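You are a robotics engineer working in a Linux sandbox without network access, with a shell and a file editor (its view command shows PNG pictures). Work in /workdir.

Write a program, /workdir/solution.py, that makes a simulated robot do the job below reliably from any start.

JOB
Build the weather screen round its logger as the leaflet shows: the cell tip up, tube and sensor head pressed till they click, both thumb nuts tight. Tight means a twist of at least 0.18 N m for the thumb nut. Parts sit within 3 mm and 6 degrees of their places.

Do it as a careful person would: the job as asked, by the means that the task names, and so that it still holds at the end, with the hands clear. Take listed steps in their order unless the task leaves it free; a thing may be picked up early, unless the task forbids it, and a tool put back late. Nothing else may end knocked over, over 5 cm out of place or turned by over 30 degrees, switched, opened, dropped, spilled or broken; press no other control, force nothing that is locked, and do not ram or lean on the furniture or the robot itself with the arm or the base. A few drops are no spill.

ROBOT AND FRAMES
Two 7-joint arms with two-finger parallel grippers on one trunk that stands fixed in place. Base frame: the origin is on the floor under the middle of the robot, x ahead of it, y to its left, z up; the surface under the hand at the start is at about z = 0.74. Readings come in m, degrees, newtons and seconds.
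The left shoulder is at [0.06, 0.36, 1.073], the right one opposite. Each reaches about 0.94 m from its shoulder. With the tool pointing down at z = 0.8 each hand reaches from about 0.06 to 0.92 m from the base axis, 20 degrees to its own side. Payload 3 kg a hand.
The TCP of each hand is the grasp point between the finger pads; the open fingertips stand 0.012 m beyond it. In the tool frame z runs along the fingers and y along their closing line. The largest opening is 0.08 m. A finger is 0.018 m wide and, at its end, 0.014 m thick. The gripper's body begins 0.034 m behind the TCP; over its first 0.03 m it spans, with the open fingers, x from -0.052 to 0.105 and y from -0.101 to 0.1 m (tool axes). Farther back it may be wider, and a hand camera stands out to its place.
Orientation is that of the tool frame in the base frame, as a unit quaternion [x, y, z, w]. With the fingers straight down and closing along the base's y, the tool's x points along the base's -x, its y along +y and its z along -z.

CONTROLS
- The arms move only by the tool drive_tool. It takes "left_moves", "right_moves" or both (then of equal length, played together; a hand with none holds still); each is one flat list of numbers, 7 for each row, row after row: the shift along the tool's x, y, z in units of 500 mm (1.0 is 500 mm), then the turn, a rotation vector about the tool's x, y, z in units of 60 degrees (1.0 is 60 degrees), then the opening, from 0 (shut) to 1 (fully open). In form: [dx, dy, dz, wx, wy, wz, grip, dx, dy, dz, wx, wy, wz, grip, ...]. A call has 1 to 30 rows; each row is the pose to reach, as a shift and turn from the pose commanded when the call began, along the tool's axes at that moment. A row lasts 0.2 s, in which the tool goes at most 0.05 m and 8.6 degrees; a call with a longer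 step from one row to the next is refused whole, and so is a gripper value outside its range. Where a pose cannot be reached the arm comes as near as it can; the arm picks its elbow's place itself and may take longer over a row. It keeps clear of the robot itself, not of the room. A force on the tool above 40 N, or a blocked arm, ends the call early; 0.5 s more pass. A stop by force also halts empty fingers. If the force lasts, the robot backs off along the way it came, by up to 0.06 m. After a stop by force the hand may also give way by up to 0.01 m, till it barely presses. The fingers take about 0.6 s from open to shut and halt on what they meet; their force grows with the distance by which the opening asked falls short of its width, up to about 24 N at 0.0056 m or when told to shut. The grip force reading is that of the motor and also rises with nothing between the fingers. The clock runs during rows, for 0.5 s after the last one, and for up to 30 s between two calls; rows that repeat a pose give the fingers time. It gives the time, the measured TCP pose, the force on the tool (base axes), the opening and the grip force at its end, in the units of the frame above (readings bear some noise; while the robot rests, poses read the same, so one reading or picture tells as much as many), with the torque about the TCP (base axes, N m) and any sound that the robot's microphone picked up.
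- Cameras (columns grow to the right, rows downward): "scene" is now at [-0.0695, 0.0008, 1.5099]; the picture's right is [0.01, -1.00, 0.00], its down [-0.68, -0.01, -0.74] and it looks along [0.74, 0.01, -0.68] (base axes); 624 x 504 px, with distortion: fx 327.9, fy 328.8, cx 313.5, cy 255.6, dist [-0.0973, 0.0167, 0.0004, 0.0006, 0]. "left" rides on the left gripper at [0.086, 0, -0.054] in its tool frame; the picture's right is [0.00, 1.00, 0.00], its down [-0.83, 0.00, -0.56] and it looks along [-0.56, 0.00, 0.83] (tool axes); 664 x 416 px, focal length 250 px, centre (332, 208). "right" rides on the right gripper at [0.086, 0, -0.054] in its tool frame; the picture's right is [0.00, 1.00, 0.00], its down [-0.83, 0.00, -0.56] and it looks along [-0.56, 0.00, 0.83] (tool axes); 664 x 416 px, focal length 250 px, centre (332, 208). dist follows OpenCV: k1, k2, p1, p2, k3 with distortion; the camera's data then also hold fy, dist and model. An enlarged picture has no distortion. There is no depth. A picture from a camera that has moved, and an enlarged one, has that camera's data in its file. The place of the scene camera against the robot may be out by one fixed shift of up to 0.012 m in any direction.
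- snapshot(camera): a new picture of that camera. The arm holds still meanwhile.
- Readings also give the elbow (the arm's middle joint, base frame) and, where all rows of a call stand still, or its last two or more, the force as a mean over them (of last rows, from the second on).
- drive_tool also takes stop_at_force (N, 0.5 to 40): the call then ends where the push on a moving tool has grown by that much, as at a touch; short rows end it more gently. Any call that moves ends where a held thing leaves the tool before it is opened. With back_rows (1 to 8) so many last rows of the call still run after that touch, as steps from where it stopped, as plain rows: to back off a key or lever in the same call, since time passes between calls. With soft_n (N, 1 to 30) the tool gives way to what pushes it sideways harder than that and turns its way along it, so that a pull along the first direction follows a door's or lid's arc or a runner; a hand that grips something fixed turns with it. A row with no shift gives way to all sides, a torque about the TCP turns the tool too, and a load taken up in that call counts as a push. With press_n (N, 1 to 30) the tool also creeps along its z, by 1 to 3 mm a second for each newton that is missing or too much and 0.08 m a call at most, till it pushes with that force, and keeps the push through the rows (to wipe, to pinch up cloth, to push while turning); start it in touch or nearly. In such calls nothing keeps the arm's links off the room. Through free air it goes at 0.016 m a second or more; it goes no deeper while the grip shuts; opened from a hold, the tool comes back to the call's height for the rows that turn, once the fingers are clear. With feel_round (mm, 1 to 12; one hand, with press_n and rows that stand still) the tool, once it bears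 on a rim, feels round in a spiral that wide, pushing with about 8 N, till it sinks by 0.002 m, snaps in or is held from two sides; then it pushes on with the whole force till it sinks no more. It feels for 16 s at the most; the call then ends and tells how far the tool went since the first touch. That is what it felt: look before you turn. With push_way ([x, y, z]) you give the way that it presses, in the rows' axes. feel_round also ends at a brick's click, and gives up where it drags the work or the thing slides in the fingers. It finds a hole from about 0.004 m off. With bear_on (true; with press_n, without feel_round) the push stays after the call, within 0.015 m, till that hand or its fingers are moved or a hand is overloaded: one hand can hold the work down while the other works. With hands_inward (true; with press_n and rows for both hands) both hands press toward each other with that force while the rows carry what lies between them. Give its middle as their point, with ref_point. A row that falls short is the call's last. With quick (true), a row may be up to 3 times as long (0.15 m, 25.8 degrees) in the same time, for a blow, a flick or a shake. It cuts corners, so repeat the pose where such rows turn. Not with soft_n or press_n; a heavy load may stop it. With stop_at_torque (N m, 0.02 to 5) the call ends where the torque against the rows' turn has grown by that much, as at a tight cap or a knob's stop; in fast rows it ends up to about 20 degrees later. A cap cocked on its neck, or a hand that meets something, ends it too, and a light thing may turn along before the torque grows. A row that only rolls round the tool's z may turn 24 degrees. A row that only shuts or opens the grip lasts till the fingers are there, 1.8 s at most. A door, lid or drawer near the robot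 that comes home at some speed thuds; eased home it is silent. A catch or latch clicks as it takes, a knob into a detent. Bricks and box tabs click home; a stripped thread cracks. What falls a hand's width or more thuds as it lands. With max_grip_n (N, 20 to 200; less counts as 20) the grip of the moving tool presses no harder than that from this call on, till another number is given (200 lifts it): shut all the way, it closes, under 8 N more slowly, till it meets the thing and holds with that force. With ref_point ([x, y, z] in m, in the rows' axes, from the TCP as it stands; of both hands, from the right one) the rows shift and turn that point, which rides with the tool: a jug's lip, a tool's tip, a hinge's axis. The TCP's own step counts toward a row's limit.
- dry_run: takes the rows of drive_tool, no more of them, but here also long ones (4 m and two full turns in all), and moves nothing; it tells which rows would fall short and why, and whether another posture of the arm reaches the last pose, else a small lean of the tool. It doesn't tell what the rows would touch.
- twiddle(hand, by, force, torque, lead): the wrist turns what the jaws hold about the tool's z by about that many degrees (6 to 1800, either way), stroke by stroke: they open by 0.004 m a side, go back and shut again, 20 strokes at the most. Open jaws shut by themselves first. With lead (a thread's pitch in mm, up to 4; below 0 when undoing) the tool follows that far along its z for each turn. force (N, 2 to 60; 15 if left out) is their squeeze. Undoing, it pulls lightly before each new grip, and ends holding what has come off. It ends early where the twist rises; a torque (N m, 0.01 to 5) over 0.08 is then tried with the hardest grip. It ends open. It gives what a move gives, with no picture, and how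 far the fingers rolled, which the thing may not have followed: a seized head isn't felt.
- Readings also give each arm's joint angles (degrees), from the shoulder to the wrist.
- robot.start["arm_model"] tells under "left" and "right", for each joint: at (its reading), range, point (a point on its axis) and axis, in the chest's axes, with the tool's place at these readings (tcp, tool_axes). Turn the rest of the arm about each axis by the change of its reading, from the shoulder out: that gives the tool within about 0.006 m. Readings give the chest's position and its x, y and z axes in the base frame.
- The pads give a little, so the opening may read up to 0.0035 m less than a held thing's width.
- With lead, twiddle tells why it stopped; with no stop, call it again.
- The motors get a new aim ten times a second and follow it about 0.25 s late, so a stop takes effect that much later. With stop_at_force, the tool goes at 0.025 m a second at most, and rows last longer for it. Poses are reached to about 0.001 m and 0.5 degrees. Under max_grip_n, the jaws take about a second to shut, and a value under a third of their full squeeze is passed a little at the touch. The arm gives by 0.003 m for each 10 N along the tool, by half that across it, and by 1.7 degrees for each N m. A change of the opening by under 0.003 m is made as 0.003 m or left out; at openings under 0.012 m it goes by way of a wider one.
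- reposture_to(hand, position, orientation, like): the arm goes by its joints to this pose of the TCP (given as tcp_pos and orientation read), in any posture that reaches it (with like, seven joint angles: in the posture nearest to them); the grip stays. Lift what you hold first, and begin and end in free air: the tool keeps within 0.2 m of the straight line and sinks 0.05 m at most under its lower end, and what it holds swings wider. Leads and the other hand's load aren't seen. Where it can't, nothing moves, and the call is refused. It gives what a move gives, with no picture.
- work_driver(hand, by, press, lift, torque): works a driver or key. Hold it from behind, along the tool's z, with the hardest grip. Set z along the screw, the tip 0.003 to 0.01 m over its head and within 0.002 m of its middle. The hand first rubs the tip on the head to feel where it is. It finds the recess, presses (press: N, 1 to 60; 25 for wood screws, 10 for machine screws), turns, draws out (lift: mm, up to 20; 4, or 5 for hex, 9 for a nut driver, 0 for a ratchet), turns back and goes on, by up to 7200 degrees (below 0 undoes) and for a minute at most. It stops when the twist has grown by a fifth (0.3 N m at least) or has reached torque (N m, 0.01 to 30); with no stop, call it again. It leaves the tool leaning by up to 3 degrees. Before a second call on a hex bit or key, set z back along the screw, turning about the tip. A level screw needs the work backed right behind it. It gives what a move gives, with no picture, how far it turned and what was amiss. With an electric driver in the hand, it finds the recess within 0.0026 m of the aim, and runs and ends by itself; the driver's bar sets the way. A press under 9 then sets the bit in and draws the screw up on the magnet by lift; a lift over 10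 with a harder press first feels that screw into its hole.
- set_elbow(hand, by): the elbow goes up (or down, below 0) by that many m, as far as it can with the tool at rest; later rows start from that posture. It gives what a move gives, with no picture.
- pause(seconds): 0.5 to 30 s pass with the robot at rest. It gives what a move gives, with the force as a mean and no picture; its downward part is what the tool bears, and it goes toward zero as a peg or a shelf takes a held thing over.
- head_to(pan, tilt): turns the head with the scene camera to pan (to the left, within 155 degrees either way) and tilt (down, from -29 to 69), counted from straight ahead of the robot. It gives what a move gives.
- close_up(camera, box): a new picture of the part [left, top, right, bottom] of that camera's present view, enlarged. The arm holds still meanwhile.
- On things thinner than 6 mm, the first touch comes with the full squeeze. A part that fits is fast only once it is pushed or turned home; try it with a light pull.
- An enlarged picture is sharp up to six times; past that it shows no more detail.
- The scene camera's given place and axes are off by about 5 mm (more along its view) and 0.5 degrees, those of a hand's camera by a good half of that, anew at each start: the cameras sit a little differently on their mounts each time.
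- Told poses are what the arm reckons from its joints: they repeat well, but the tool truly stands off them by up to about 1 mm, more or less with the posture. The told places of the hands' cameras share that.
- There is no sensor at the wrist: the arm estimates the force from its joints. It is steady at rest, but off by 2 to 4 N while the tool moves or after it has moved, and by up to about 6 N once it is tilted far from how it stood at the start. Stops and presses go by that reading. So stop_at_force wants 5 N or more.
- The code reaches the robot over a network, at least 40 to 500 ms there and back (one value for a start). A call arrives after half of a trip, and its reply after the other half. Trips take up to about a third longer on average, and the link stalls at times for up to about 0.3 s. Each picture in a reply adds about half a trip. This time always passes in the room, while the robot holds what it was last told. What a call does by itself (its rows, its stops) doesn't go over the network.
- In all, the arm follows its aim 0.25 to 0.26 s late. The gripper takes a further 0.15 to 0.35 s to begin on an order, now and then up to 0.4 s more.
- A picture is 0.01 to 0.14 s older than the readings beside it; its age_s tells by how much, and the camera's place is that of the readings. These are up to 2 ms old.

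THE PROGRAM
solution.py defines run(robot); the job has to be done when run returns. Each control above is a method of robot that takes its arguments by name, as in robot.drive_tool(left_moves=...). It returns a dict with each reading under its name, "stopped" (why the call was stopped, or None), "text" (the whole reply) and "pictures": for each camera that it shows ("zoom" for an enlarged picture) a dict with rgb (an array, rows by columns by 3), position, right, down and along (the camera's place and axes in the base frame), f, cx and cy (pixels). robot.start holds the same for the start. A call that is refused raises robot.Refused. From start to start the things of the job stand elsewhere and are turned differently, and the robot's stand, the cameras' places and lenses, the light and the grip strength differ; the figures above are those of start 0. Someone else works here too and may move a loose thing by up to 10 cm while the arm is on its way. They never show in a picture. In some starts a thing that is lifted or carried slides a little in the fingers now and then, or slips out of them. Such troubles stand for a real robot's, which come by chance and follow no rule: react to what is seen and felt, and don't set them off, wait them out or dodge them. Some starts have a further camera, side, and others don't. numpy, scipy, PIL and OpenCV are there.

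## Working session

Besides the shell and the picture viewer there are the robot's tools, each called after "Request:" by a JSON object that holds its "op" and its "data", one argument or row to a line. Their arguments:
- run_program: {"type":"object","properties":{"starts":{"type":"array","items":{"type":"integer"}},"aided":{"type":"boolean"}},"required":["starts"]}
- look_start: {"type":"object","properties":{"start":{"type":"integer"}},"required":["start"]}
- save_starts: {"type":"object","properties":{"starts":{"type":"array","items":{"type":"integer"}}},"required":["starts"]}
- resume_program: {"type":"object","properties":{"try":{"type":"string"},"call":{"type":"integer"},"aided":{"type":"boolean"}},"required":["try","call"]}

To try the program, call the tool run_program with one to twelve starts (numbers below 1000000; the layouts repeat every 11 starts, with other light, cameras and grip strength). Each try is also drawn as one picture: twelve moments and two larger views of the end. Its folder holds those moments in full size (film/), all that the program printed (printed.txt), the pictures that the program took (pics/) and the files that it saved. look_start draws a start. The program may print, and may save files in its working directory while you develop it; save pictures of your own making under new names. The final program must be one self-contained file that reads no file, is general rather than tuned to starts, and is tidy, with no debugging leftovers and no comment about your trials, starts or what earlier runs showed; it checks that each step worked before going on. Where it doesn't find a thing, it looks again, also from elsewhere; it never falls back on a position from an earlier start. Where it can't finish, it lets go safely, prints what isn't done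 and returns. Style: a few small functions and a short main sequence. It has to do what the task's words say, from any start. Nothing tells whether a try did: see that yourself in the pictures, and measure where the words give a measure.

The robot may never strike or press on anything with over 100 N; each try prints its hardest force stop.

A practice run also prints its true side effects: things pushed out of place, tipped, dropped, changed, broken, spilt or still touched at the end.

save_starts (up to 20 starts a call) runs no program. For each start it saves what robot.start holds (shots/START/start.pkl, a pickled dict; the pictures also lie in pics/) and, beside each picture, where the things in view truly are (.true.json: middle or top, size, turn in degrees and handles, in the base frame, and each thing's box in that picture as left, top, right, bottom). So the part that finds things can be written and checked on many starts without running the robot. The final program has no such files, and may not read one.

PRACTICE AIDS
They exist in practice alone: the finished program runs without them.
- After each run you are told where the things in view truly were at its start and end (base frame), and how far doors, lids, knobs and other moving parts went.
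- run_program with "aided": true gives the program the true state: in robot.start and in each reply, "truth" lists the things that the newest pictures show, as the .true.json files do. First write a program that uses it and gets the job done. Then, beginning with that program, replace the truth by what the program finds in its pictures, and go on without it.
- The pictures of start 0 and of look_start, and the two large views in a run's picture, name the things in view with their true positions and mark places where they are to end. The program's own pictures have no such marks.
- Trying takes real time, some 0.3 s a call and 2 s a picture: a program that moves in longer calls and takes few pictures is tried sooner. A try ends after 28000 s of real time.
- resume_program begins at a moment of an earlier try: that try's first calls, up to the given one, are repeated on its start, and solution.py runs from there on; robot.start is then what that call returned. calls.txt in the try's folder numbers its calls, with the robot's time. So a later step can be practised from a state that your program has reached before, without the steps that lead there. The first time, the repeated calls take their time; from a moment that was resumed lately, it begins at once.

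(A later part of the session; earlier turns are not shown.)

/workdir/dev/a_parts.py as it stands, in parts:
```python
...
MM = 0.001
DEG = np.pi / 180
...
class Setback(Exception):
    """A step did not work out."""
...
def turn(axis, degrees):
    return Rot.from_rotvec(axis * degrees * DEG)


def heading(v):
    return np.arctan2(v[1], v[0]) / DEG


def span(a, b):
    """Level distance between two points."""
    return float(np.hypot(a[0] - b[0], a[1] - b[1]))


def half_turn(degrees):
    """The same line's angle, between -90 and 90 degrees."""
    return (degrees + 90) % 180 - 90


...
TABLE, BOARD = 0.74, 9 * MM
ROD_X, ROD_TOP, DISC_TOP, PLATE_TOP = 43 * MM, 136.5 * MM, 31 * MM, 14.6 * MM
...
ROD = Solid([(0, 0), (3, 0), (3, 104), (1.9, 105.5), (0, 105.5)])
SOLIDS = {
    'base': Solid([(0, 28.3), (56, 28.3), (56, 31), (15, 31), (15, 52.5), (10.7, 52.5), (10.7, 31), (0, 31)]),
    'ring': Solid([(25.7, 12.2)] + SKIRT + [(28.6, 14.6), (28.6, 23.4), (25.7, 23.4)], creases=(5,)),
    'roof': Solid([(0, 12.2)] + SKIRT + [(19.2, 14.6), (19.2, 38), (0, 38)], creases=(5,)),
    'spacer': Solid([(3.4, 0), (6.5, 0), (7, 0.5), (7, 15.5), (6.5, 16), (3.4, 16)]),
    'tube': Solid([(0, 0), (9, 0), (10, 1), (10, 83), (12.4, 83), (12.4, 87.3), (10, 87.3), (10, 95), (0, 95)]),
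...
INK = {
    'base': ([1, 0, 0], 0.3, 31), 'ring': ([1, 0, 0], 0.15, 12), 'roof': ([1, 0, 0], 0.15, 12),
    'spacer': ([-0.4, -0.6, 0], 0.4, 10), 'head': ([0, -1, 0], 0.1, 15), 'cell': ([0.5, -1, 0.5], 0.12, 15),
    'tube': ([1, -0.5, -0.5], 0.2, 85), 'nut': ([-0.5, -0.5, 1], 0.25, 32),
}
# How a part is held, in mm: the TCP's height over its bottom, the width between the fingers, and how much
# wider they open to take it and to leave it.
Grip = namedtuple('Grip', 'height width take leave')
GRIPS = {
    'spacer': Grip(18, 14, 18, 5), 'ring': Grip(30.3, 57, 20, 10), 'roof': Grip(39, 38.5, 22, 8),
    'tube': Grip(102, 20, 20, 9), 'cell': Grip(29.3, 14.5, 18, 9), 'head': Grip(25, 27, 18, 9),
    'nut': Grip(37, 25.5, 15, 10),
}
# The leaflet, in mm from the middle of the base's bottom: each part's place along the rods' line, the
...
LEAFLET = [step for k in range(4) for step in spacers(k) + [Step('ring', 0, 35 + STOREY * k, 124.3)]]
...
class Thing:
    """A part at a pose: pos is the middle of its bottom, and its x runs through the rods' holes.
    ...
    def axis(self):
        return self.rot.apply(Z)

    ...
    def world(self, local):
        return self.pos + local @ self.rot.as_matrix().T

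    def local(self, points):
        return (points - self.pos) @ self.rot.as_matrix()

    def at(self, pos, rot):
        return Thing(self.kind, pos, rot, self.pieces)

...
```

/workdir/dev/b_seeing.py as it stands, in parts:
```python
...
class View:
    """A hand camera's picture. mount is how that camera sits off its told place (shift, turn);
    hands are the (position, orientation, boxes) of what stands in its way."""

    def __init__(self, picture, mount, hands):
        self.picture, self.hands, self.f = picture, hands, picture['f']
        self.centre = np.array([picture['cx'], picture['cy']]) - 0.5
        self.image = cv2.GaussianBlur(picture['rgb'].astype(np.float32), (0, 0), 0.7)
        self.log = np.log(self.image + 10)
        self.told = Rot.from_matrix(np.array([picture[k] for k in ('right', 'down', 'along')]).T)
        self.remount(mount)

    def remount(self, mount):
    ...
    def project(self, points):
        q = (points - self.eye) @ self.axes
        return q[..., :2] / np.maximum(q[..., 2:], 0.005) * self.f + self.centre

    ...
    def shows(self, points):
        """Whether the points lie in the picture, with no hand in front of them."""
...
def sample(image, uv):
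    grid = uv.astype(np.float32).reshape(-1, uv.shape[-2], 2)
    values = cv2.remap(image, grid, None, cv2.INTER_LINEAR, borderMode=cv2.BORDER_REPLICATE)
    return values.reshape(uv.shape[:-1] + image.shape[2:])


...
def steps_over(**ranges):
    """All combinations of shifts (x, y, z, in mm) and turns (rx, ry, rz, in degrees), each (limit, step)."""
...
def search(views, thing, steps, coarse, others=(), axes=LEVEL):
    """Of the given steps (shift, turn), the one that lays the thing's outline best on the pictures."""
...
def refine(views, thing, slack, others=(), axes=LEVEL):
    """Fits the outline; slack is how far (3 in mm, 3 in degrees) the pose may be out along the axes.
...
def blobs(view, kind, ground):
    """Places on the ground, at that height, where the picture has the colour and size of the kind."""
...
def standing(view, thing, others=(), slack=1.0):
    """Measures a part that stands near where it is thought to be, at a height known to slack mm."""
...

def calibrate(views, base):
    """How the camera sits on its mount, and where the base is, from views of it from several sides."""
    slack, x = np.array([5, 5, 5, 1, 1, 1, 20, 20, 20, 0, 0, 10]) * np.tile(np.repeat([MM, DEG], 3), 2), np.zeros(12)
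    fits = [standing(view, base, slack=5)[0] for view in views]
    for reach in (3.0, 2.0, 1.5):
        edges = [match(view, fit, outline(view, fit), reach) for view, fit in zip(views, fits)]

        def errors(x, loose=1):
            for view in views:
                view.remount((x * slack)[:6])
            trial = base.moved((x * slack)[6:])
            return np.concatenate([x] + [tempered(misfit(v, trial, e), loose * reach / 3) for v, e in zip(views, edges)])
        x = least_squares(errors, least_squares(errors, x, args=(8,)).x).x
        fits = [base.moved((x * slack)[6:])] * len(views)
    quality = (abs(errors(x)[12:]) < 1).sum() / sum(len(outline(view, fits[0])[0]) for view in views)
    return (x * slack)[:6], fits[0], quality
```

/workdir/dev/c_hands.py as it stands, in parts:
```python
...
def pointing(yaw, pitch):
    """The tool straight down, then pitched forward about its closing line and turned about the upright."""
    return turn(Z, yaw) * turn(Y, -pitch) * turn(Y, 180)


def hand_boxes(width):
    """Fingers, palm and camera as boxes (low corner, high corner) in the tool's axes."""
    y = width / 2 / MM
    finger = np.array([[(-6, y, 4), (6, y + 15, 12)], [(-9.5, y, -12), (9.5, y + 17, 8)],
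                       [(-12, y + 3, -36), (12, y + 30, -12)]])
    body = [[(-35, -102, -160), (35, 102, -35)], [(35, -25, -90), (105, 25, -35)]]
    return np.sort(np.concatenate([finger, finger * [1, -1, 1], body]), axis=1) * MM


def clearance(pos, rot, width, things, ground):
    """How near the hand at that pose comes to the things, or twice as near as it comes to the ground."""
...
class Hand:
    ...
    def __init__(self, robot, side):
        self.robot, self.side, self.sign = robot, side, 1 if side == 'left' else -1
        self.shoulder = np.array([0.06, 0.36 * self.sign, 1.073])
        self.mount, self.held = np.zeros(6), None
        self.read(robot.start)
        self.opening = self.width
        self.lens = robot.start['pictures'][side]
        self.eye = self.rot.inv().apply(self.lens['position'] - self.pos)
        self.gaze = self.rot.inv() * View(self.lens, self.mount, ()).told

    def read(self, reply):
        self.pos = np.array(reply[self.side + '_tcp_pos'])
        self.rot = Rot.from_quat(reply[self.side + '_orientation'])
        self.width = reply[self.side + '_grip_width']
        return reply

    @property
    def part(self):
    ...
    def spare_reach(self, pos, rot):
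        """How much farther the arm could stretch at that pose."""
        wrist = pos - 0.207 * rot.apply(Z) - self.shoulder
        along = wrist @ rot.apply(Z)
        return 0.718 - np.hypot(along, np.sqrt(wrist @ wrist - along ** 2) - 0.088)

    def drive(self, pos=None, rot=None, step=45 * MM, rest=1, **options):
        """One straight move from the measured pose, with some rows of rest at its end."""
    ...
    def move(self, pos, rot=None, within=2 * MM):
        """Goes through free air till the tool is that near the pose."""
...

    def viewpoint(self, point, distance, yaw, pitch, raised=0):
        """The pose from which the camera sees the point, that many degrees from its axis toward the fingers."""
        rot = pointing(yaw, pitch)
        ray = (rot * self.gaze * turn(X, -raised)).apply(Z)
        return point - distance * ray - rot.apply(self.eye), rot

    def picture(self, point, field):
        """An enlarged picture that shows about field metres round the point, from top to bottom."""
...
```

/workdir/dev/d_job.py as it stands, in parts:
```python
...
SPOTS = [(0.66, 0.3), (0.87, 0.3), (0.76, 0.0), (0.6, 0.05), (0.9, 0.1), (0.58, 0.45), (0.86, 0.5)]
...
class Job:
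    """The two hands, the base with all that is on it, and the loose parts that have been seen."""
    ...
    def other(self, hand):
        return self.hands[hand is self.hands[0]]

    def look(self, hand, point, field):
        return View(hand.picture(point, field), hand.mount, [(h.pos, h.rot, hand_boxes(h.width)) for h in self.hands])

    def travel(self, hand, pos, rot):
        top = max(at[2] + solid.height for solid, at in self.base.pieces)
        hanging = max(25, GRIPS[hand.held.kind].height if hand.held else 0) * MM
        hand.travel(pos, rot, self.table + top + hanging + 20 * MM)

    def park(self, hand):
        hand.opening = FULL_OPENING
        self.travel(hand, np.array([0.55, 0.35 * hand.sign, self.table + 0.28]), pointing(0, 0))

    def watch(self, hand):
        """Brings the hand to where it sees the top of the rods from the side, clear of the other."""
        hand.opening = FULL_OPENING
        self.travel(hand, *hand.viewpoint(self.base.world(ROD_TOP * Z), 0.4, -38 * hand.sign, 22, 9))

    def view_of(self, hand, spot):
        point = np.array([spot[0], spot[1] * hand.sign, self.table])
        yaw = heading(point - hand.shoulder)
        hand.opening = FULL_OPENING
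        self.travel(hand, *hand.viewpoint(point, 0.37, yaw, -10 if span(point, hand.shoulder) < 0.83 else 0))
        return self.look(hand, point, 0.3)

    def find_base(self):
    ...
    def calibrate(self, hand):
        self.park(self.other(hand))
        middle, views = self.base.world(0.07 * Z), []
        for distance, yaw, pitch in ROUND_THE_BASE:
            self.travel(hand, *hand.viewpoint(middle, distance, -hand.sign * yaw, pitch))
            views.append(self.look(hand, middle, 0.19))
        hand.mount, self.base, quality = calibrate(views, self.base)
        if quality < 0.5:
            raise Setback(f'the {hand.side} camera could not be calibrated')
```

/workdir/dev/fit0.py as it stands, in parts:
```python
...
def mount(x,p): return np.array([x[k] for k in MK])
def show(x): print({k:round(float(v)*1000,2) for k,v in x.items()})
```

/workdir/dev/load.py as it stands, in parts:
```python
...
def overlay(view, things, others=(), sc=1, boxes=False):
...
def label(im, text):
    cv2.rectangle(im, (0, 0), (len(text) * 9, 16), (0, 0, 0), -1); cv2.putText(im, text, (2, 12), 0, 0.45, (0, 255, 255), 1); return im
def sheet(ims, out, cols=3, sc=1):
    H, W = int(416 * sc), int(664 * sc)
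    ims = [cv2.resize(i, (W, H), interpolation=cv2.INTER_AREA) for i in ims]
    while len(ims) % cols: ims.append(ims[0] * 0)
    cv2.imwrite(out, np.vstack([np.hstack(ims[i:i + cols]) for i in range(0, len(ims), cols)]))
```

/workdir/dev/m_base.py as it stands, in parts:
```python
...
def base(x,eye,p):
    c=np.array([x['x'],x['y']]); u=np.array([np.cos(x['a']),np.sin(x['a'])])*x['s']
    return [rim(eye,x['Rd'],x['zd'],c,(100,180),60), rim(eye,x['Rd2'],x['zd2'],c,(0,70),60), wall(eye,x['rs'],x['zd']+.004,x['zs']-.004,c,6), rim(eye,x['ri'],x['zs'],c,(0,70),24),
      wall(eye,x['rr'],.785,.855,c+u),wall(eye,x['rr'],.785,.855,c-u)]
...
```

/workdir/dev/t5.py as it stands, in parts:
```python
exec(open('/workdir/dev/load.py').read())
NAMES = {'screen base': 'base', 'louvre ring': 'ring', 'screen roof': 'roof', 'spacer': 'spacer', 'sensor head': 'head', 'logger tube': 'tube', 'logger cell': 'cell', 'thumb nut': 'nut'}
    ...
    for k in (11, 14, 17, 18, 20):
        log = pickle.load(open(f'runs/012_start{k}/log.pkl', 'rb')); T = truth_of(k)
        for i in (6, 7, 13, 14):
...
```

```bash
cd /workdir && python - <<'EOF'
import re
p='dev/a_parts.py'; s=open(p).read()
s=s.replace('''# How a part is held, in mm: the TCP's height over its bottom, the width between the fingers, and how much
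# wider they open to take it and to leave it.
Grip = namedtuple('Grip', 'height width take leave')
GRIPS = {
    'spacer': Grip(18, 14, 18, 5), 'ring': Grip(30.3, 57, 20, 10), 'roof': Grip(39, 38.5, 22, 8),
    'tube': Grip(102, 20, 20, 9), 'cell': Grip(29.3, 14.5, 18, 9), 'head': Grip(25, 27, 18, 9),
    'nut': Grip(37, 25.5, 15, 10),
}''','''# Colours as logarithms: lightness against the whole picture, red against green, blue against green.
TINTS = {
    'spacer': (-1.0, 0, -0.02), 'head': (-0.15, 0, 0.02), 'cell': (-0.45, 0.22, 0.3), 'nut': (-0.4, -0.33, 0.45),
    'tube': (-0.7, 0.6, -0.62), 'white': (0.45, 0, 0), 'board': (0.1, 0.17, -0.24), 'table': (-0.2, -0.3, 0),
}
# How a part is held, in mm: the TCP's height over its bottom, the width between the fingers, how much
# wider they open to take it and to leave it, and how deep they put it on at the most.
Grip = namedtuple('Grip', 'height width take leave depth')
GRIPS = {
    'spacer': Grip(18, 13, 18, 5.5, 22), 'ring': Grip(30.3, 56, 20, 11, 41), 'roof': Grip(39, 37.5, 22, 9, 30),
    'tube': Grip(102, 19, 20, 9, 30), 'cell': Grip(29.3, 13.5, 18, 10, 30), 'head': Grip(25, 26, 18, 10, 30),
    'nut': Grip(38, 24.5, 15, 11, 30),
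}''')
open(p,'w').write(s)
p='dev/c_hands.py'; s=open(p).read()
s=s.replace('''    finger = np.array([[(-6, y, 4), (6, y + 15, 12)], [(-9.5, y, -12), (9.5, y + 17, 8)],
                       [(-12, y + 3, -36), (12, y + 30, -12)]])''','''    finger = np.array([[(-6, y, 4), (6, y + 15, 12)], [(-9.5, y, -12), (9.5, y + 15, 8.5)],
                       [(-11, y + 6, -19), (11, y + 22, -12)], [(-12, y + 10, -36), (12, y + 29, -19)]])''')
s=s.replace("self.mount, self.held = np.zeros(6), None","self.mount, self.white, self.held, self.clicked = np.zeros(6), np.zeros(3), None, False")
s=s.replace('''        self.width = reply[self.side + '_grip_width']
''','''        self.width = reply[self.side + '_grip_width']
        self.clicked |= any(line.startswith('heard') and ('snap' in line or 'click' in line)
                            for line in reply['text'].splitlines())
''')
s=s.replace('''    def viewpoint(self''','''    def lower(self, by, step, force=10):
        """Goes straight down till it meets that force; gives how far it came."""
        start = self.pos[2]
        self.drive(self.pos - by * Z, step=step, stop_at_force=force)
        return start - self.pos[2]

    def press(self, force):
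        self.drive(self.pos - MM * Z, rest=12, press_n=force, push_way=self.rot.inv().apply(-Z).tolist())

    def viewpoint(self''')
s=s.replace("self.gaze = self.rot.inv() * View(self.lens, self.mount, ()).told","self.gaze = self.rot.inv() * View(self.lens).told")
open(p,'w').write(s)
p='dev/b_seeing.py'; s=open(p).read()
s=s.replace('''    hands are the (position, orientation, boxes) of what stands in its way."""

    def __init__(self, picture, mount, hands):''','''    hands are the (position, orientation, boxes) of what stands in its way; white is its colour cast."""

    def __init__(self, picture, mount=np.zeros(6), hands=(), white=np.zeros(3)):''')
s=s.replace("self.log = np.log(self.image + 10)","self.log = np.log(self.image + 10) - np.float32(white)")
s=s.replace('''def calibrate(views, base):''','''def colour(view, thing, radius, height):
    """The colour, as in TINTS, on a level circle round the thing's axis."""
    a = np.linspace(0, 2 * np.pi, 24, endpoint=False)
    points = thing.world(np.c_[np.cos(a) * radius, np.sin(a) * radius, 0 * a + height])
    red, green, blue = np.median(sample(view.log, view.project(points)), 0)
    return np.array([green - np.median(view.log[::4, ::4, 1]), red - green, blue - green])


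def tint(colour):
    return min(TINTS, key=lambda name: np.linalg.norm((colour - TINTS[name]) * [0.5, 1, 1]))


def looks_right(view, thing):
    height = INK[thing.kind][2] * MM
    body = tint(colour(view, thing, 0.7 * thing.solid.radius, height))
    if thing.wide:
        return body == 'white' and (tint(colour(view, thing, 8 * MM, height)) == 'white') == (thing.kind == 'roof')
    return body == thing.kind


def parts_in(view, kind, table, others):
    """The parts of that kind that stand in the picture, on the table or on a board."""
    found = []
    for place in blobs(view, kind, table + BOARD / 2)[:30]:
        thing = Thing(kind, place)
        on_board = not thing.wide and colour(view, thing, thing.solid.radius + 7 * MM, 0)[1] > -0.12
        thing.pos[2] = table + BOARD * on_board
        thing, quality = standing(view, thing, others)
        if quality > (0.45 if kind == 'tube' else 0.6) and looks_right(view, thing):
            found.append((quality, thing))
    return found


def aligned(view, base, part=None):
    """Shifts the view so that it shows the base just where that is reckoned to be; says how well it fits."""
    others = [part] if part else []
    seen = search([view], base, steps_over(y=(4, 1), x=(4, 1), z=(2, 1)), 1, others)
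    seen, quality = refine([view], seen, [1.5, 1.5, 1, 0.2, 0.2, 0.5], others)
    view.eye = base.world(seen.local(view.eye))
    view.axes = (base.rot * seen.rot.inv()).as_matrix() @ view.axes
    return quality


def calibrate(views, base):''')
open(p,'w').write(s)
p='dev/d_job.py'; s=open(p).read()
s=s.replace('''        return View(hand.picture(point, field), hand.mount, [(h.pos, h.rot, hand_boxes(h.width)) for h in self.hands])''','''        hands = [(h.pos, h.rot, hand_boxes(h.width)) for h in self.hands]
        return View(hand.picture(point, field), hand.mount, hands, hand.white)''')
s=s.replace('''            raise Setback(f'the {hand.side} camera could not be calibrated')
''','''            raise Setback(f'the {hand.side} camera could not be calibrated')
        _, red, blue = np.median([colour(view, self.base, 30 * MM, DISC_TOP) for view in views], 0)
        hand.white = hand.white + [red, 0, blue]

    def survey(self, hand, spot):
        """Looks at a spot of the table and brings the list of loose parts there up to date."""
        view = self.view_of(hand, spot)
        self.loose = [t for t in self.loose if not view.shows(t.world(t.solid.radius * np.r_[[X, -X, Y, -Y]])).all()]
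        found = [fit for kind in GRIPS for fit in parts_in(view, kind, self.table, [self.base])]
        for _, thing in sorted(found, key=lambda fit: -fit[0]):
            if all(span(thing.pos, t.pos) > 0.7 * (thing.solid.radius + t.solid.radius) for t in self.loose + [self.base]):
                self.loose.append(thing)

    # ------------------------------------------------------------ taking a part

    def strain(self, hand, pos, rot, width, things):
        """How awkward that pose is for the hand; infinite where it cannot be had."""
        reach = min(hand.spare_reach(pos + up * Z, rot) for up in (0, 0.06))
        room = clearance(pos, rot, width * MM, things, self.table) if reach > 2 * MM else 0
        if room < 2 * MM:
            return np.inf
        askew = half_turn(heading(-rot.apply(X)) - heading(pos - hand.shoulder))
        return 3 * max(0, 1 - reach / 0.02) ** 2 + 5 * max(0, 1 - room / 0.016) ** 2 + (askew / 50) ** 2

    def plan(self, part, step):
        """The hand for this part and how it is turned at the part and at the base, or None."""
        grip, yaws = GRIPS[part.kind], np.arange(-80, 81, 8)
        take = part.world(grip.height * MM * Z)
        leave = self.base.world(np.array([step.x, 0, max(step.home, step.mouth - grip.depth) + grip.height]) * MM)
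        things = [t for t in self.loose if t is not part] + [self.base]
        for hand in sorted(self.hands, key=lambda h: span(h.shoulder, take)):
            options = []
            for pitch in range(10, 41, 5):
                here = [pointing(yaw, pitch) for yaw in yaws]
                there = [pointing(half_turn(yaw + self.base.yaw - part.yaw), pitch) for yaw in yaws] if part.wide else here
                first = [self.strain(hand, take, rot, grip.width + grip.take, things) for rot in here]
                second = [self.strain(hand, leave, rot, grip.width + grip.leave, [self.base]) for rot in there]
                for i, j in zip(range(len(yaws)), range(len(yaws)) if part.wide else itertools.repeat(np.argmin(second))):
                    options.append((first[i] + second[j] + ((pitch - 15) / 20) ** 2, here[i], there[j]))
            cost, here, there = min(options, key=lambda option: option[0])
            if cost < np.inf:
                return hand, here, there

    def choose(self, step):
        """The part for this step that is nearest to the base and can be taken; looks round if none is known."""
        for spot, hand in [(None, None)] + list(itertools.product(SPOTS, self.hands)):
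            if spot:
                self.watch(self.other(hand))
                self.survey(hand, spot)
            for part in sorted(self.loose, key=lambda t: span(t.pos, self.base.pos)):
                plan = part.kind == step.kind and self.plan(part, step)
                if plan:
                    return part, *plan
        raise Setback(f'no {step.kind} was found within reach')

    def field(self, thing):
        return max(thing.solid.height + 45 * MM, 2.2 * thing.solid.radius)

    def approach(self, step):
        """Brings a hand to just over a part, and looks again till that stays where it was seen."""
        grip = GRIPS[step.kind]
        for _ in range(6):
            part, hand, here, there = self.choose(step)
            self.watch(self.other(hand))
            hand.opening = (grip.width + grip.take) * MM
            self.travel(hand, part.world((part.solid.height + 24 * MM) * Z), here)
            self.loose.remove(part)
            view = self.look(hand, part.world(0.6 * part.solid.height * Z), self.field(part))
            seen, quality = standing(view, part, self.loose + [self.base], 0.5)
            if quality < 0.45 or not looks_right(view, seen):
                self.survey(hand, part.pos[:2] * [1, hand.sign])
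            elif span(seen.pivot, part.pivot) > 7 * MM or abs(half_turn(seen.yaw - part.yaw)) > 4 * part.wide + 360 * (not part.wide):
                self.loose.append(seen)
            else:
                return seen, hand, there
        raise Setback(f'the {step.kind} did not stay where it was seen')

    def take(self, step):
        part, hand, there = self.approach(step)
        grip = GRIPS[step.kind]
        point = part.world(grip.height * MM * Z)
        hand.move(np.r_[point[:2], hand.pos[2]], within=0.6 * MM)
        way = hand.pos[2] - point[2]
        if hand.lower(way, 4 * MM) < way - 2 * MM:
            raise Setback(f'the fingers met something on the way down to the {step.kind}')
        hand.grip(0)
        hand.part = part
        hand.drive(hand.pos + 0.03 * Z, step=8 * MM, rest=0)
        return hand, there

    # ------------------------------------------------------------ putting it on

    def seat(self, step, height):
        return Thing(step.kind, self.base.world(np.array([step.x, 0, height]) * MM), self.base.rot)

    def holding_at(self, hand, goal, rot):
        """The pose of the tool, near that orientation, in which the held part is at the goal."""
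        part = rot * hand.held.rot
        rot = Rot.from_rotvec(np.cross(part.apply(Z), goal.axis)) * rot
        if goal.wide:
            rot = turn(Z, half_turn(goal.yaw - heading((rot * hand.held.rot).apply(X)))) * rot
        return goal.pos - rot.apply(hand.held.pos), rot

    def sight(self, hand):
        """Measures the held part against the base with both cameras; gives how far it was from its reckoned place."""
        part = hand.part
        views = [self.look(h, part.world(0.2 * part.solid.height * Z), self.field(part)) for h in (hand, self.other(hand))]
        if [aligned(view, self.base, part) for view in views][1] < 0.3:
            raise Setback('the base is not where it was')
        seen = search(views, part, steps_over(x=(8, 1), z=(8, 1), ry=(15, 2.5)), 1, [self.base], hand.rot)
        hand.part, quality = refine(views, seen, [2, 1.5, 2, 1, 3, 1.5], [self.base], hand.rot)
        if quality < 0.3:
            raise Setback(f'the {part.kind} does not sit right in the fingers')

    def line_up(self, hand, step, rot):
        """Brings the held part to just over the place where it goes on."""
        top = max(at[2] + solid.height for solid, at in self.base.pieces) / MM
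        self.travel(hand, *self.holding_at(hand, self.seat(step, top + 14), rot))
        self.sight(hand)
        hand.move(*self.holding_at(hand, self.seat(step, top + 8), hand.rot), within=1.2 * MM)
        goal = self.seat(step, step.mouth + 3.5)
        for _ in range(4):
            hand.move(*self.holding_at(hand, goal, hand.rot), within=0.5 * MM)
            self.sight(hand)
            if span(hand.part.pos, goal.pos) < 0.6 * MM and hand.part.axis @ goal.axis > np.cos(2 * DEG):
                return

    def short_of(self, hand, height):
        return hand.part.pos[2] - self.table - height * MM

    def insert(self, hand, step, rot):
        """Lowers the held part onto its rod or into its socket, feeling its way."""
        end = max(step.home, step.mouth - GRIPS[step.kind].depth)
        for _ in range(4):
            self.line_up(hand, step, rot)
            hand.clicked = False
            hand.lower(self.short_of(hand, step.mouth - 5), 1.5 * MM)
            if self.short_of(hand, step.mouth - 5) < 1.5 * MM:
                hand.lower(self.short_of(hand, end), 3 * MM)
            if self.short_of(hand, end) < 4.5 * MM:
                return
            hand.move(hand.pos + (15 * MM - self.short_of(hand, step.mouth)) * Z)
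        raise Setback(f'the {step.kind} did not go on')

    def let_go(self, hand):
        grip = GRIPS[hand.held.kind]
        above = hand.pos + 0.04 * Z
        hand.grip((grip.width + grip.leave) * MM)
        hand.move(above, within=5 * MM)

    def height_of(self, hand, step):
        """How high over its home the part of this step is seen, or None where it is not seen."""
        part = self.seat(step, step.home)
        for h in (self.other(hand), hand):
            view = self.look(h, part.world(part.solid.height / 2 * Z), self.field(part))
            aligned(view, self.base, part)
            seen, quality = refine([view], part, [0.5, 0.5, 4, 1, 1, 1], [self.base])
            if quality > 0.4:
                return seen.pos[2] - part.pos[2]

    def fit(self, step):
        hand, rot = self.take(step)
        self.insert(hand, step, rot)
        if step.kind in ('tube', 'head') and not hand.clicked:
            hand.press(28)
            if not hand.clicked:
                raise Setback(f'the {step.kind} did not click')
        self.let_go(hand)
        height = self.height_of(hand, step)
        if height is None or abs(height) > 2 * MM:
            raise Setback(f'the {step.kind} is not home')
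        self.base.pieces.append((SOLIDS[step.kind], np.array([step.x, 0, step.home]) * MM))

    def tighten(self, step):
        nut = self.seat(step, step.home)
        hand = min(self.hands, key=lambda h: span(h.shoulder, nut.pos))
        rot = pointing(heading(nut.pos - hand.shoulder), 0)
        self.watch(self.other(hand))
        hand.opening = 40 * MM
        self.travel(hand, nut.world(60 * MM * Z), rot)
        nut, _ = standing(self.look(hand, nut.pivot, self.field(nut)), nut, [self.base], 0.5)
        hand.move(nut.world(60 * MM * Z), rot, within=0.5 * MM)
        hand.lower(21 * MM, 4 * MM)
        for _ in range(8):
            reply = hand.read(self.robot.twiddle(hand=hand.side, by=540, lead=1.0, torque=0.26, force=15))
            hand.opening = hand.width
            if 'torque' in (reply['stopped'] or ''):
                hand.move(hand.pos + 0.04 * Z)
                return
            hand.move(np.r_[nut.pos[:2], max(hand.pos[2], self.table + 162 * MM)], rot, within=0.7 * MM)
        raise Setback('the nut did not get tight')


def run(robot):
    job = Job(robot)
    try:
        job.find_base()
        for hand in job.hands:
            job.calibrate(hand)
            for spot in SPOTS[:2]:
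                job.survey(hand, spot)
        for step in LEAFLET:
            job.fit(step)
        for step in LEAFLET[-2:]:
            job.tighten(step)
        for hand in job.hands:
            job.park(hand)
        print('The weather screen is built.')
    except Setback as setback:
        print('Not done:', setback)
''')
open(p,'w').write(s)
EOF
cat > dev/x_debug.py <<'EOF'


# ======== dev-only logging
import pickle as _pk, time as _tm, traceback as _tb, sys as _sys, os as _os
_LOG = []; _VIEWS = []; _FITS = []; _T = [0.0]
np.set_printoptions(precision=1, suppress=True, linewidth=200)
def _say(*a):
    _LOG.append(f'{_T[0]:6.1f} ' + ' '.join(str(x) for x in a))
def _desc(t):
    return f'{t.kind} {t.pos * 1000} tilt {t.axis[:2] / DEG} yaw {t.yaw:.1f}'
def _wrap(owner, name, after=None, before=None):
    f = owner[name] if isinstance(owner, dict) else getattr(owner, name)
    def g(*a, **k):
        if before: before(*a, **k)
        r = f(*a, **k)
        if after: after(r, *a, **k)
        return r
    owner.__setitem__(name, g) if isinstance(owner, dict) else setattr(owner, name, g)
_N = [0]
def _read(r, hand, reply):
    _T[0] = reply['t']
    extra = [l[:150] for l in reply['text'].split('\n') if l.startswith(('heard', 'stopped', 'fingers rolled', 'felt'))]
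    if reply['stopped'] or extra: _say('   #%d' % _N[0], hand.side, hand.pos * 1000, 'w %.1f' % (hand.width * 1000), 'F', reply[hand.side + '_ft_force'], extra or reply['stopped'][:150])
_wrap(Hand, 'read', _read)
def _look(v, job, hand, point, field):
    v.no = len(_VIEWS); pic = dict(v.picture); pic['rgb'] = cv2.imencode('.png', pic['rgb'])[1]
    _VIEWS.append(dict(side=hand.side, picture=pic, mount=hand.mount.copy(), hands=v.hands, white=hand.white, call=_N[0]))
_wrap(Job, 'look', _look)
def _pack(t):
    names = {id(s): n for n, s in SOLIDS.items()}
    return (t.kind, t.pos.copy(), t.rot.as_quat(), [(names.get(id(s), 'rod'), at) for s, at in t.pieces])
def _refine(r, views, thing, slack, others=(), axes=None):
    f = _sys._getframe(2); names = []
    while f: names.append(f.f_code.co_name); f = f.f_back
    if 'parts_in' in names or 'calibrate' in names: return
    why = [n for n in names if n not in ('g', 'run', '<listcomp>')][0]
    _FITS.append(dict(why=why, views=[(v.no, v.eye.copy(), v.axes.copy()) for v in views], thing=_pack(r[0]), start=_pack(thing), others=[_pack(o) for o in others], q=r[1]))
    _say(f'  fit{len(_FITS) - 1} v{[v.no for v in views]} {why} q={r[1]:.2f}', _desc(r[0]))
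_wrap(globals(), 'refine', _refine)
_wrap(Job, 'calibrate', lambda r, job, hand: _say('calibrated', hand.side, hand.mount * 1000, _desc(job.base), hand.white * 100))
_wrap(Job, 'survey', lambda r, job, hand, spot: _say('survey', hand.side, spot, ' '.join(f'{t.kind}({t.pos[0]*1000:.0f},{t.pos[1]*1000:.0f},{t.pos[2]*1000:.0f})' for t in job.loose)))
def _yp(rot): return '(%.0f,%.0f)' % (heading(-rot.apply(X)), np.arcsin(-rot.apply(X)[2]) / DEG)
_wrap(Job, 'plan', lambda r, job, part, step: _say(' plan', _desc(part), r and (r[0].side, _yp(r[1]), _yp(r[2]))))
def _state(job, step):
    _say('STEP', LEAFLET.index(step), step, 'call', _N[0])
    _STATES[_N[0]] = dict(step=LEAFLET.index(step), base=_pack(job.base), loose=[_pack(t) for t in job.loose], hands=[(h.mount, h.white, h.eye, h.gaze, h.opening) for h in job.hands])
_STATES = {}
_wrap(Job, 'fit', before=_state)
_wrap(Job, 'tighten', before=_state)
_B = [None]
_wrap(Job, 'sight', lambda r, job, hand: _say('  sight: shift', (hand.part.pos - _B[0].pos) * 1000, 'in base', job.base.local(hand.part.pos) * 1000, 'dyaw %.1f' % half_turn(hand.part.yaw - job.base.yaw), 'w %.1f' % (hand.width * 1000)), lambda job, hand: _B.__setitem__(0, hand.part))
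_wrap(Hand, 'lower', lambda r, hand, by, *a, **k: _say(f'  lower {by * 1000:.1f} -> {r * 1000:.1f}'))
_wrap(Job, 'height_of', lambda r, *a: _say('  height', r if r is None else round(r * 1000, 1)))
Setback.__init__ = lambda self, *a: _say('SETBACK', *a, 'call', _N[0])
class _Counting:
    def __init__(self, robot): self._r = robot
    def __getattr__(self, name):
        f = getattr(self._r, name)
        if name in ('start', 'Refused'): return f
        def g(**k):
            _N[0] += 1
            return f(**k)
        return g
_run = run
def run(robot):
    t0 = _tm.process_time()
    try:
        _run(_Counting(robot))
    except Exception:
        _say(_tb.format_exc()); print(_tb.format_exc()[-500:])
    finally:
        open('log.txt', 'w').write('\n'.join(_LOG))
        _pk.dump(dict(views=_VIEWS, fits=_FITS, states=_STATES), open('log.pkl', 'wb'))
        print('cpu %.0f' % (_tm.process_time() - t0), [l[7:] for l in _LOG if 'SETBACK' in l][:12])
EOF
cat > dev/build.sh <<'EOF'
cd /workdir; cat dev/a_parts.py dev/b_seeing.py dev/c_hands.py dev/d_job.py > dev/clean.py
if [ "$1" = clean ]; then cp dev/clean.py solution.py; else cat dev/clean.py dev/x_debug.py $1 > solution.py; fi
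python -c "import solution" && wc -l dev/clean.py
EOF
cat >> dev/load.py <<'EOF'
def unpack(t):
    return Thing(t[0], t[1], Rot.from_quat(t[2]), [(SOLIDS.get(n, ROD), at) for n, at in t[3]])
_cache = {}
def load(run):
    if run not in _cache: _cache[run] = pickle.load(open(glob.glob(f'/workdir/runs/{run}*')[0] + '/log.pkl', 'rb'))
    return _cache[run]
def view_no(run, no, eye=None, axes=None):
    e = load(run)['views'][no]; pic = dict(e['picture']); pic['rgb'] = cv2.imdecode(pic['rgb'], 1)
    v = View(pic, e['mount'], e['hands'], e['white']); v.no = no
    if eye is not None: v.eye, v.axes = eye, axes
    return v
def fit_no(run, k):
    f = load(run)['fits'][k]
    return [view_no(run, *v) for v in f['views']], unpack(f['thing']), [unpack(o) for o in f['others']], f
EOF
cat > dev/show.py <<'EOF'
exec(open('/workdir/dev/load.py').read())
# show.py run cols scale fitK.. | vK..
run_, cols, sc = sys.argv[1], int(sys.argv[2]), float(sys.argv[3]); ims = []
for a in sys.argv[4:]:
    if a[0] == 'v': ims.append(label(overlay(view_no(run_, int(a[1:])), []), a)); continue
    views, t, others, f = fit_no(run_, int(a))
    for v in views: ims.append(label(overlay(v, [t] + [o for o in others if o.kind == 'base' and f['why'] != 'standing'], others), f"{a} v{v.no} {f['why']} {t.kind} q={f['q']:.2f}"))
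sheet(ims, '/workdir/tmp/a.png', cols, sc)
EOF
sh dev/build.sh && cat > dev/t6.py <<'EOF'
exec(open('/workdir/dev/load.py').read())
class R: pass
for k in (11, 14, 17, 18, 20):
    log = pickle.load(open(f'runs/012_start{k}/log.pkl', 'rb'))
    r = R(); r.start = pickle.load(open(f'shots/{k%11}/start.pkl', 'rb')); job = Job(r)
    job.base = Thing('base', *{11: ([.764,-.0235,.7402], turn(Z,-74.5)), 14: ([.77,-.018,.7402], turn(Z,-96.3)), 17: ([.789,-.019,.7417], turn(Z,-79.2)), 18: ([.7455,-.0095,.7402], turn(Z,-83.5)), 20: ([.754,-.0264,.7405], turn(Z,-102))}[k])
    t0 = time.time()
    for i in (6, 7, 13, 14):
        job.view_of = lambda h, s: View(*log[i][1:])
        job.survey(None, None)
    print(k, f'{time.time()-t0:.0f}s', ' '.join(f'{t.kind}({t.pos[0]*1000:.0f},{t.pos[1]*1000:.0f},{t.pos[2]*1000:.0f})' for t in job.loose))
    yp = lambda rot: '(%.0f,%.0f)' % (heading(-rot.apply(X)), np.arcsin(-rot.apply(X)[2]) / DEG)
    t0 = time.time(); s = ''
    for step in LEAFLET:
        for part in sorted(job.loose, key=lambda t: span(t.pos, job.base.pos)):
            plan = part.kind == step.kind and job.plan(part, step)
            if plan: break
        if not plan: s += f' {step.kind}:NONE'
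        else: s += f' {step.kind[:2]}{plan[0].side[0]}{yp(plan[1])}{yp(plan[2])}'; job.loose.remove(part)
        job.base.pieces.append((SOLIDS[step.kind], np.array([step.x, 0, step.home]) * MM))
    print('   ', f'{time.time()-t0:.0f}s', s)
EOF
python dev/t6.py
```

```text
839 dev/clean.py
11 12s spacer(655,-173,748) spacer(667,-374,748) spacer(658,-223,748) spacer(661,-273,749) spacer(605,-176,749) spacer(616,-377,748) spacer(664,-324,748) spacer(608,-226,749) spacer(611,-276,749) spacer(613,-326,749) head(531,-415,740) nut(879,-352,748) nut(823,-357,748) tube(882,-414,749) roof(808,-226,739) cell(768,-361,748) ring(671,380,739) ring(648,174,739) ring(860,353,739) ring(820,160,739)
    1s  spr(-0,15)(32,15) spr(-0,15)(24,15) ril(-24,10)(-27,10) spr(-0,15)(32,15) spr(-0,15)(24,15) ril(-32,10)(-21,10) spr(-0,15)(32,15) spr(-0,15)(24,15) ril(-56,10)(-26,10) spr(-0,15)(32,15) spr(-0,15)(24,15) ril(-56,10)(-22,10) tur(-0,10)(24,10) cer(-0,10)(24,10) her(-8,15)(48,15) spr(-0,10)(64,10) spr(-0,15)(64,15) ror(48,15)(53,15) nur(-0,15)(64,15) nur(-0,15)(24,15)
14 11s spacer(694,-172,749) spacer(635,-212,749) spacer(644,-163,749) spacer(676,-271,749) spacer(685,-221,749) spacer(626,-262,748) spacer(667,-320,749) spacer(658,-370,748) spacer(617,-311,749) spacer(608,-361,749) nut(862,-394,748) head(798,-429,750) nut(911,-418,748) cell(812,-369,748) roof(849,-203,740) spacer(1039,-243,749) tube(884,-474,749) spacer(1038,-292,749) ring(650,159,739) ring(669,332,740) ring(856,367,740) ring(840,165,739)
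    2s  spr(32,10)(32,10) spr(40,15)(24,15) ril(-24,10)(-43,10) spr(32,10)(32,10) spr(40,15)(24,15) ril(-32,10)(-47,10) spr(32,10)(32,10) spr(32,10)(24,10) ril(-48,10)(-43,10) spr(-16,15)(32,15) spr(8,10)(24,10) ril(-40,10)(-42,10) tur(-8,15)(32,15) cer(-0,10)(24,10) her(-8,15)(24,15) spr(-0,10)(48,10) spr(-0,10)(40,10) ror(40,15)(34,15) nur(-0,15)(64,15) nur(-0,25)(56,25)
17 11s spacer(659,-126,750) spacer(665,-277,750) spacer(609,-128,750) spacer(661,-176,750) spacer(663,-226,750) spacer(611,-178,750) spacer(667,-327,750) spacer(613,-228,750) spacer(615,-278,750) spacer(617,-328,750) head(872,-435,751) roof(810,-202,740) nut(930,-338,750) nut(881,-364,750) cell(832,-389,750) tube(960,-396,751) ring(668,337,741) ring(668,160,742) ring(828,367,741) ring(845,170,742)
    1s  spr(48,10)(24,10) spr(-0,15)(24,15) ril(-16,10)(-25,10) spr(48,15)(24,15) spr(-0,15)(24,15) ril(-32,10)(-30,10) spr(-0,15)(24,15) spr(-0,15)(24,15) ril(-48,10)(-29,10) spr(-0,15)(24,15) spr(-0,15)(24,15) ril(-32,15)(-28,15) tur(-0,40)(16,40) cer(-0,10)(24,10) her(16,20)(48,20) spr(-0,15)(64,15) spr(-0,10)(56,10) ror(48,15)(45,15) nur(-8,30)(72,30) nur(-0,15)(56,15)
18 11s spacer(656,-148,748) spacer(684,-353,748) spacer(690,-303,748) spacer(634,-348,748) spacer(701,-203,748) spacer(695,-253,748) spacer(645,-248,748) spacer(651,-198,748) spacer(706,-153,748) spacer(640,-298,748) head(799,-442,749) nut(851,-392,748) cell(797,-380,748) roof(860,-218,739) nut(905,-403,748) tube(887,-459,749) ring(689,368,740) ring(676,169,740) ring(846,169,740) ring(851,389,740)
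    1s  spr(40,10)(32,10) spr(40,15)(24,15) ril(-32,10)(-34,10) spr(40,10)(32,10) spr(40,15)(24,15) ril(-16,10)(-30,10) spr(-8,15)(32,15) spr(40,15)(24,15) ril(-40,10)(-34,10) spr(-8,15)(32,15) spr(-8,15)(24,15) ril(-24,10)(-31,10) tur(-8,15)(16,15) cer(-0,10)(24,10) her(-8,15)(40,15) spr(-0,10)(56,10) spr(-0,15)(56,15) ror(48,15)(45,15) nur(-0,20)(72,20) nur(-0,25)(56,25)
20 11s spacer(662,-407,748) spacer(671,-357,748) spacer(687,-258,749) spacer(696,-208,749) spacer(646,-200,749) spacer(613,-398,749) spacer(629,-299,749) spacer(638,-250,749) spacer(679,-307,749) spacer(621,-349,749) nut(881,-385,748) cell(773,-409,748) nut(827,-397,748) roof(914,-171,740) tube(888,-442,749) spacer(1047,-177,750) ring(657,350,740) ring(671,171,740) ring(839,169,740) ring(851,377,740)
    2s  spr(32,10)(32,10) spr(40,15)(24,15) ril(-16,10)(-48,10) spr(16,10)(32,10) spr(40,15)(24,15) ril(-40,10)(-50,10) spr(-0,10)(32,10) spr(16,10)(24,10) ril(-56,10)(-53,10) spr(-16,15)(32,15) spr(-16,15)(24,15) ril(-48,10)(-49,10) tur(-8,15)(24,15) cer(-0,10)(24,10) head:NONE spr(-8,10)(40,10) spr(-0,10)(32,10) ror(32,35)(19,35) nur(-0,20)(56,20) nur(-0,20)(48,20)
```

```bash
cd /workdir && cat > dev/t7.py <<'EOF'
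exec(open('/workdir/dev/load.py').read())
ims=[]
for k, p in ((11, (.788,-.419)), (20, (.80,-.463)), (18, (.799,-.442))):
    log = pickle.load(open(f'runs/012_start{k}/log.pkl', 'rb'))
    for i in (6, 7):
        v = View(*log[i][1:]); th, q = standing(v, Thing('head', [*p, .749]))
        c = blobs(v, 'head', .7445); print(k, i, len(c), [j for j, b in enumerate(c) if span(b, p) < .012], round(q, 2), th.pos * 1000, colour(v, th, .009, .015) * 100, looks_right(v, th))
        ims.append(label(overlay(v, [th]), f'{k} {i} {q:.2f}'))
log = pickle.load(open(f'runs/012_start17/log.pkl', 'rb'))
for i in (15, 16): ims.append(overlay(View(*log[i][1:]), [Thing('base', [.789, -.0192, .7417], turn(Z, -79.2))]))
sheet(ims, 'tmp/a.png', 2, 0.9)
EOF
python dev/t7.py
```

```text
11 6 40 [5] 0.84 [ 789.3 -420.7  748.8] [-4.6 -0.3  1.6] True
11 7 34 [] 0.74 [ 787.5 -419.5  749.4] [-1.4 -0.2  1.7] True
20 6 44 [] 0.99 [ 800.8 -463.3  748.7] [-80.2  -1.4  -0.8] False
20 7 30 [] 1.0 [ 800.5 -463.7  749.2] [ 1.  -8.7  5.8] True
18 6 41 [10] 1.0 [ 800.1 -441.3  749.1] [-37.2  -2.5  -1.2] True
18 7 36 [] 1.0 [ 799.1 -441.9  749.3] [ 2.  -3.7  1.8] True
```

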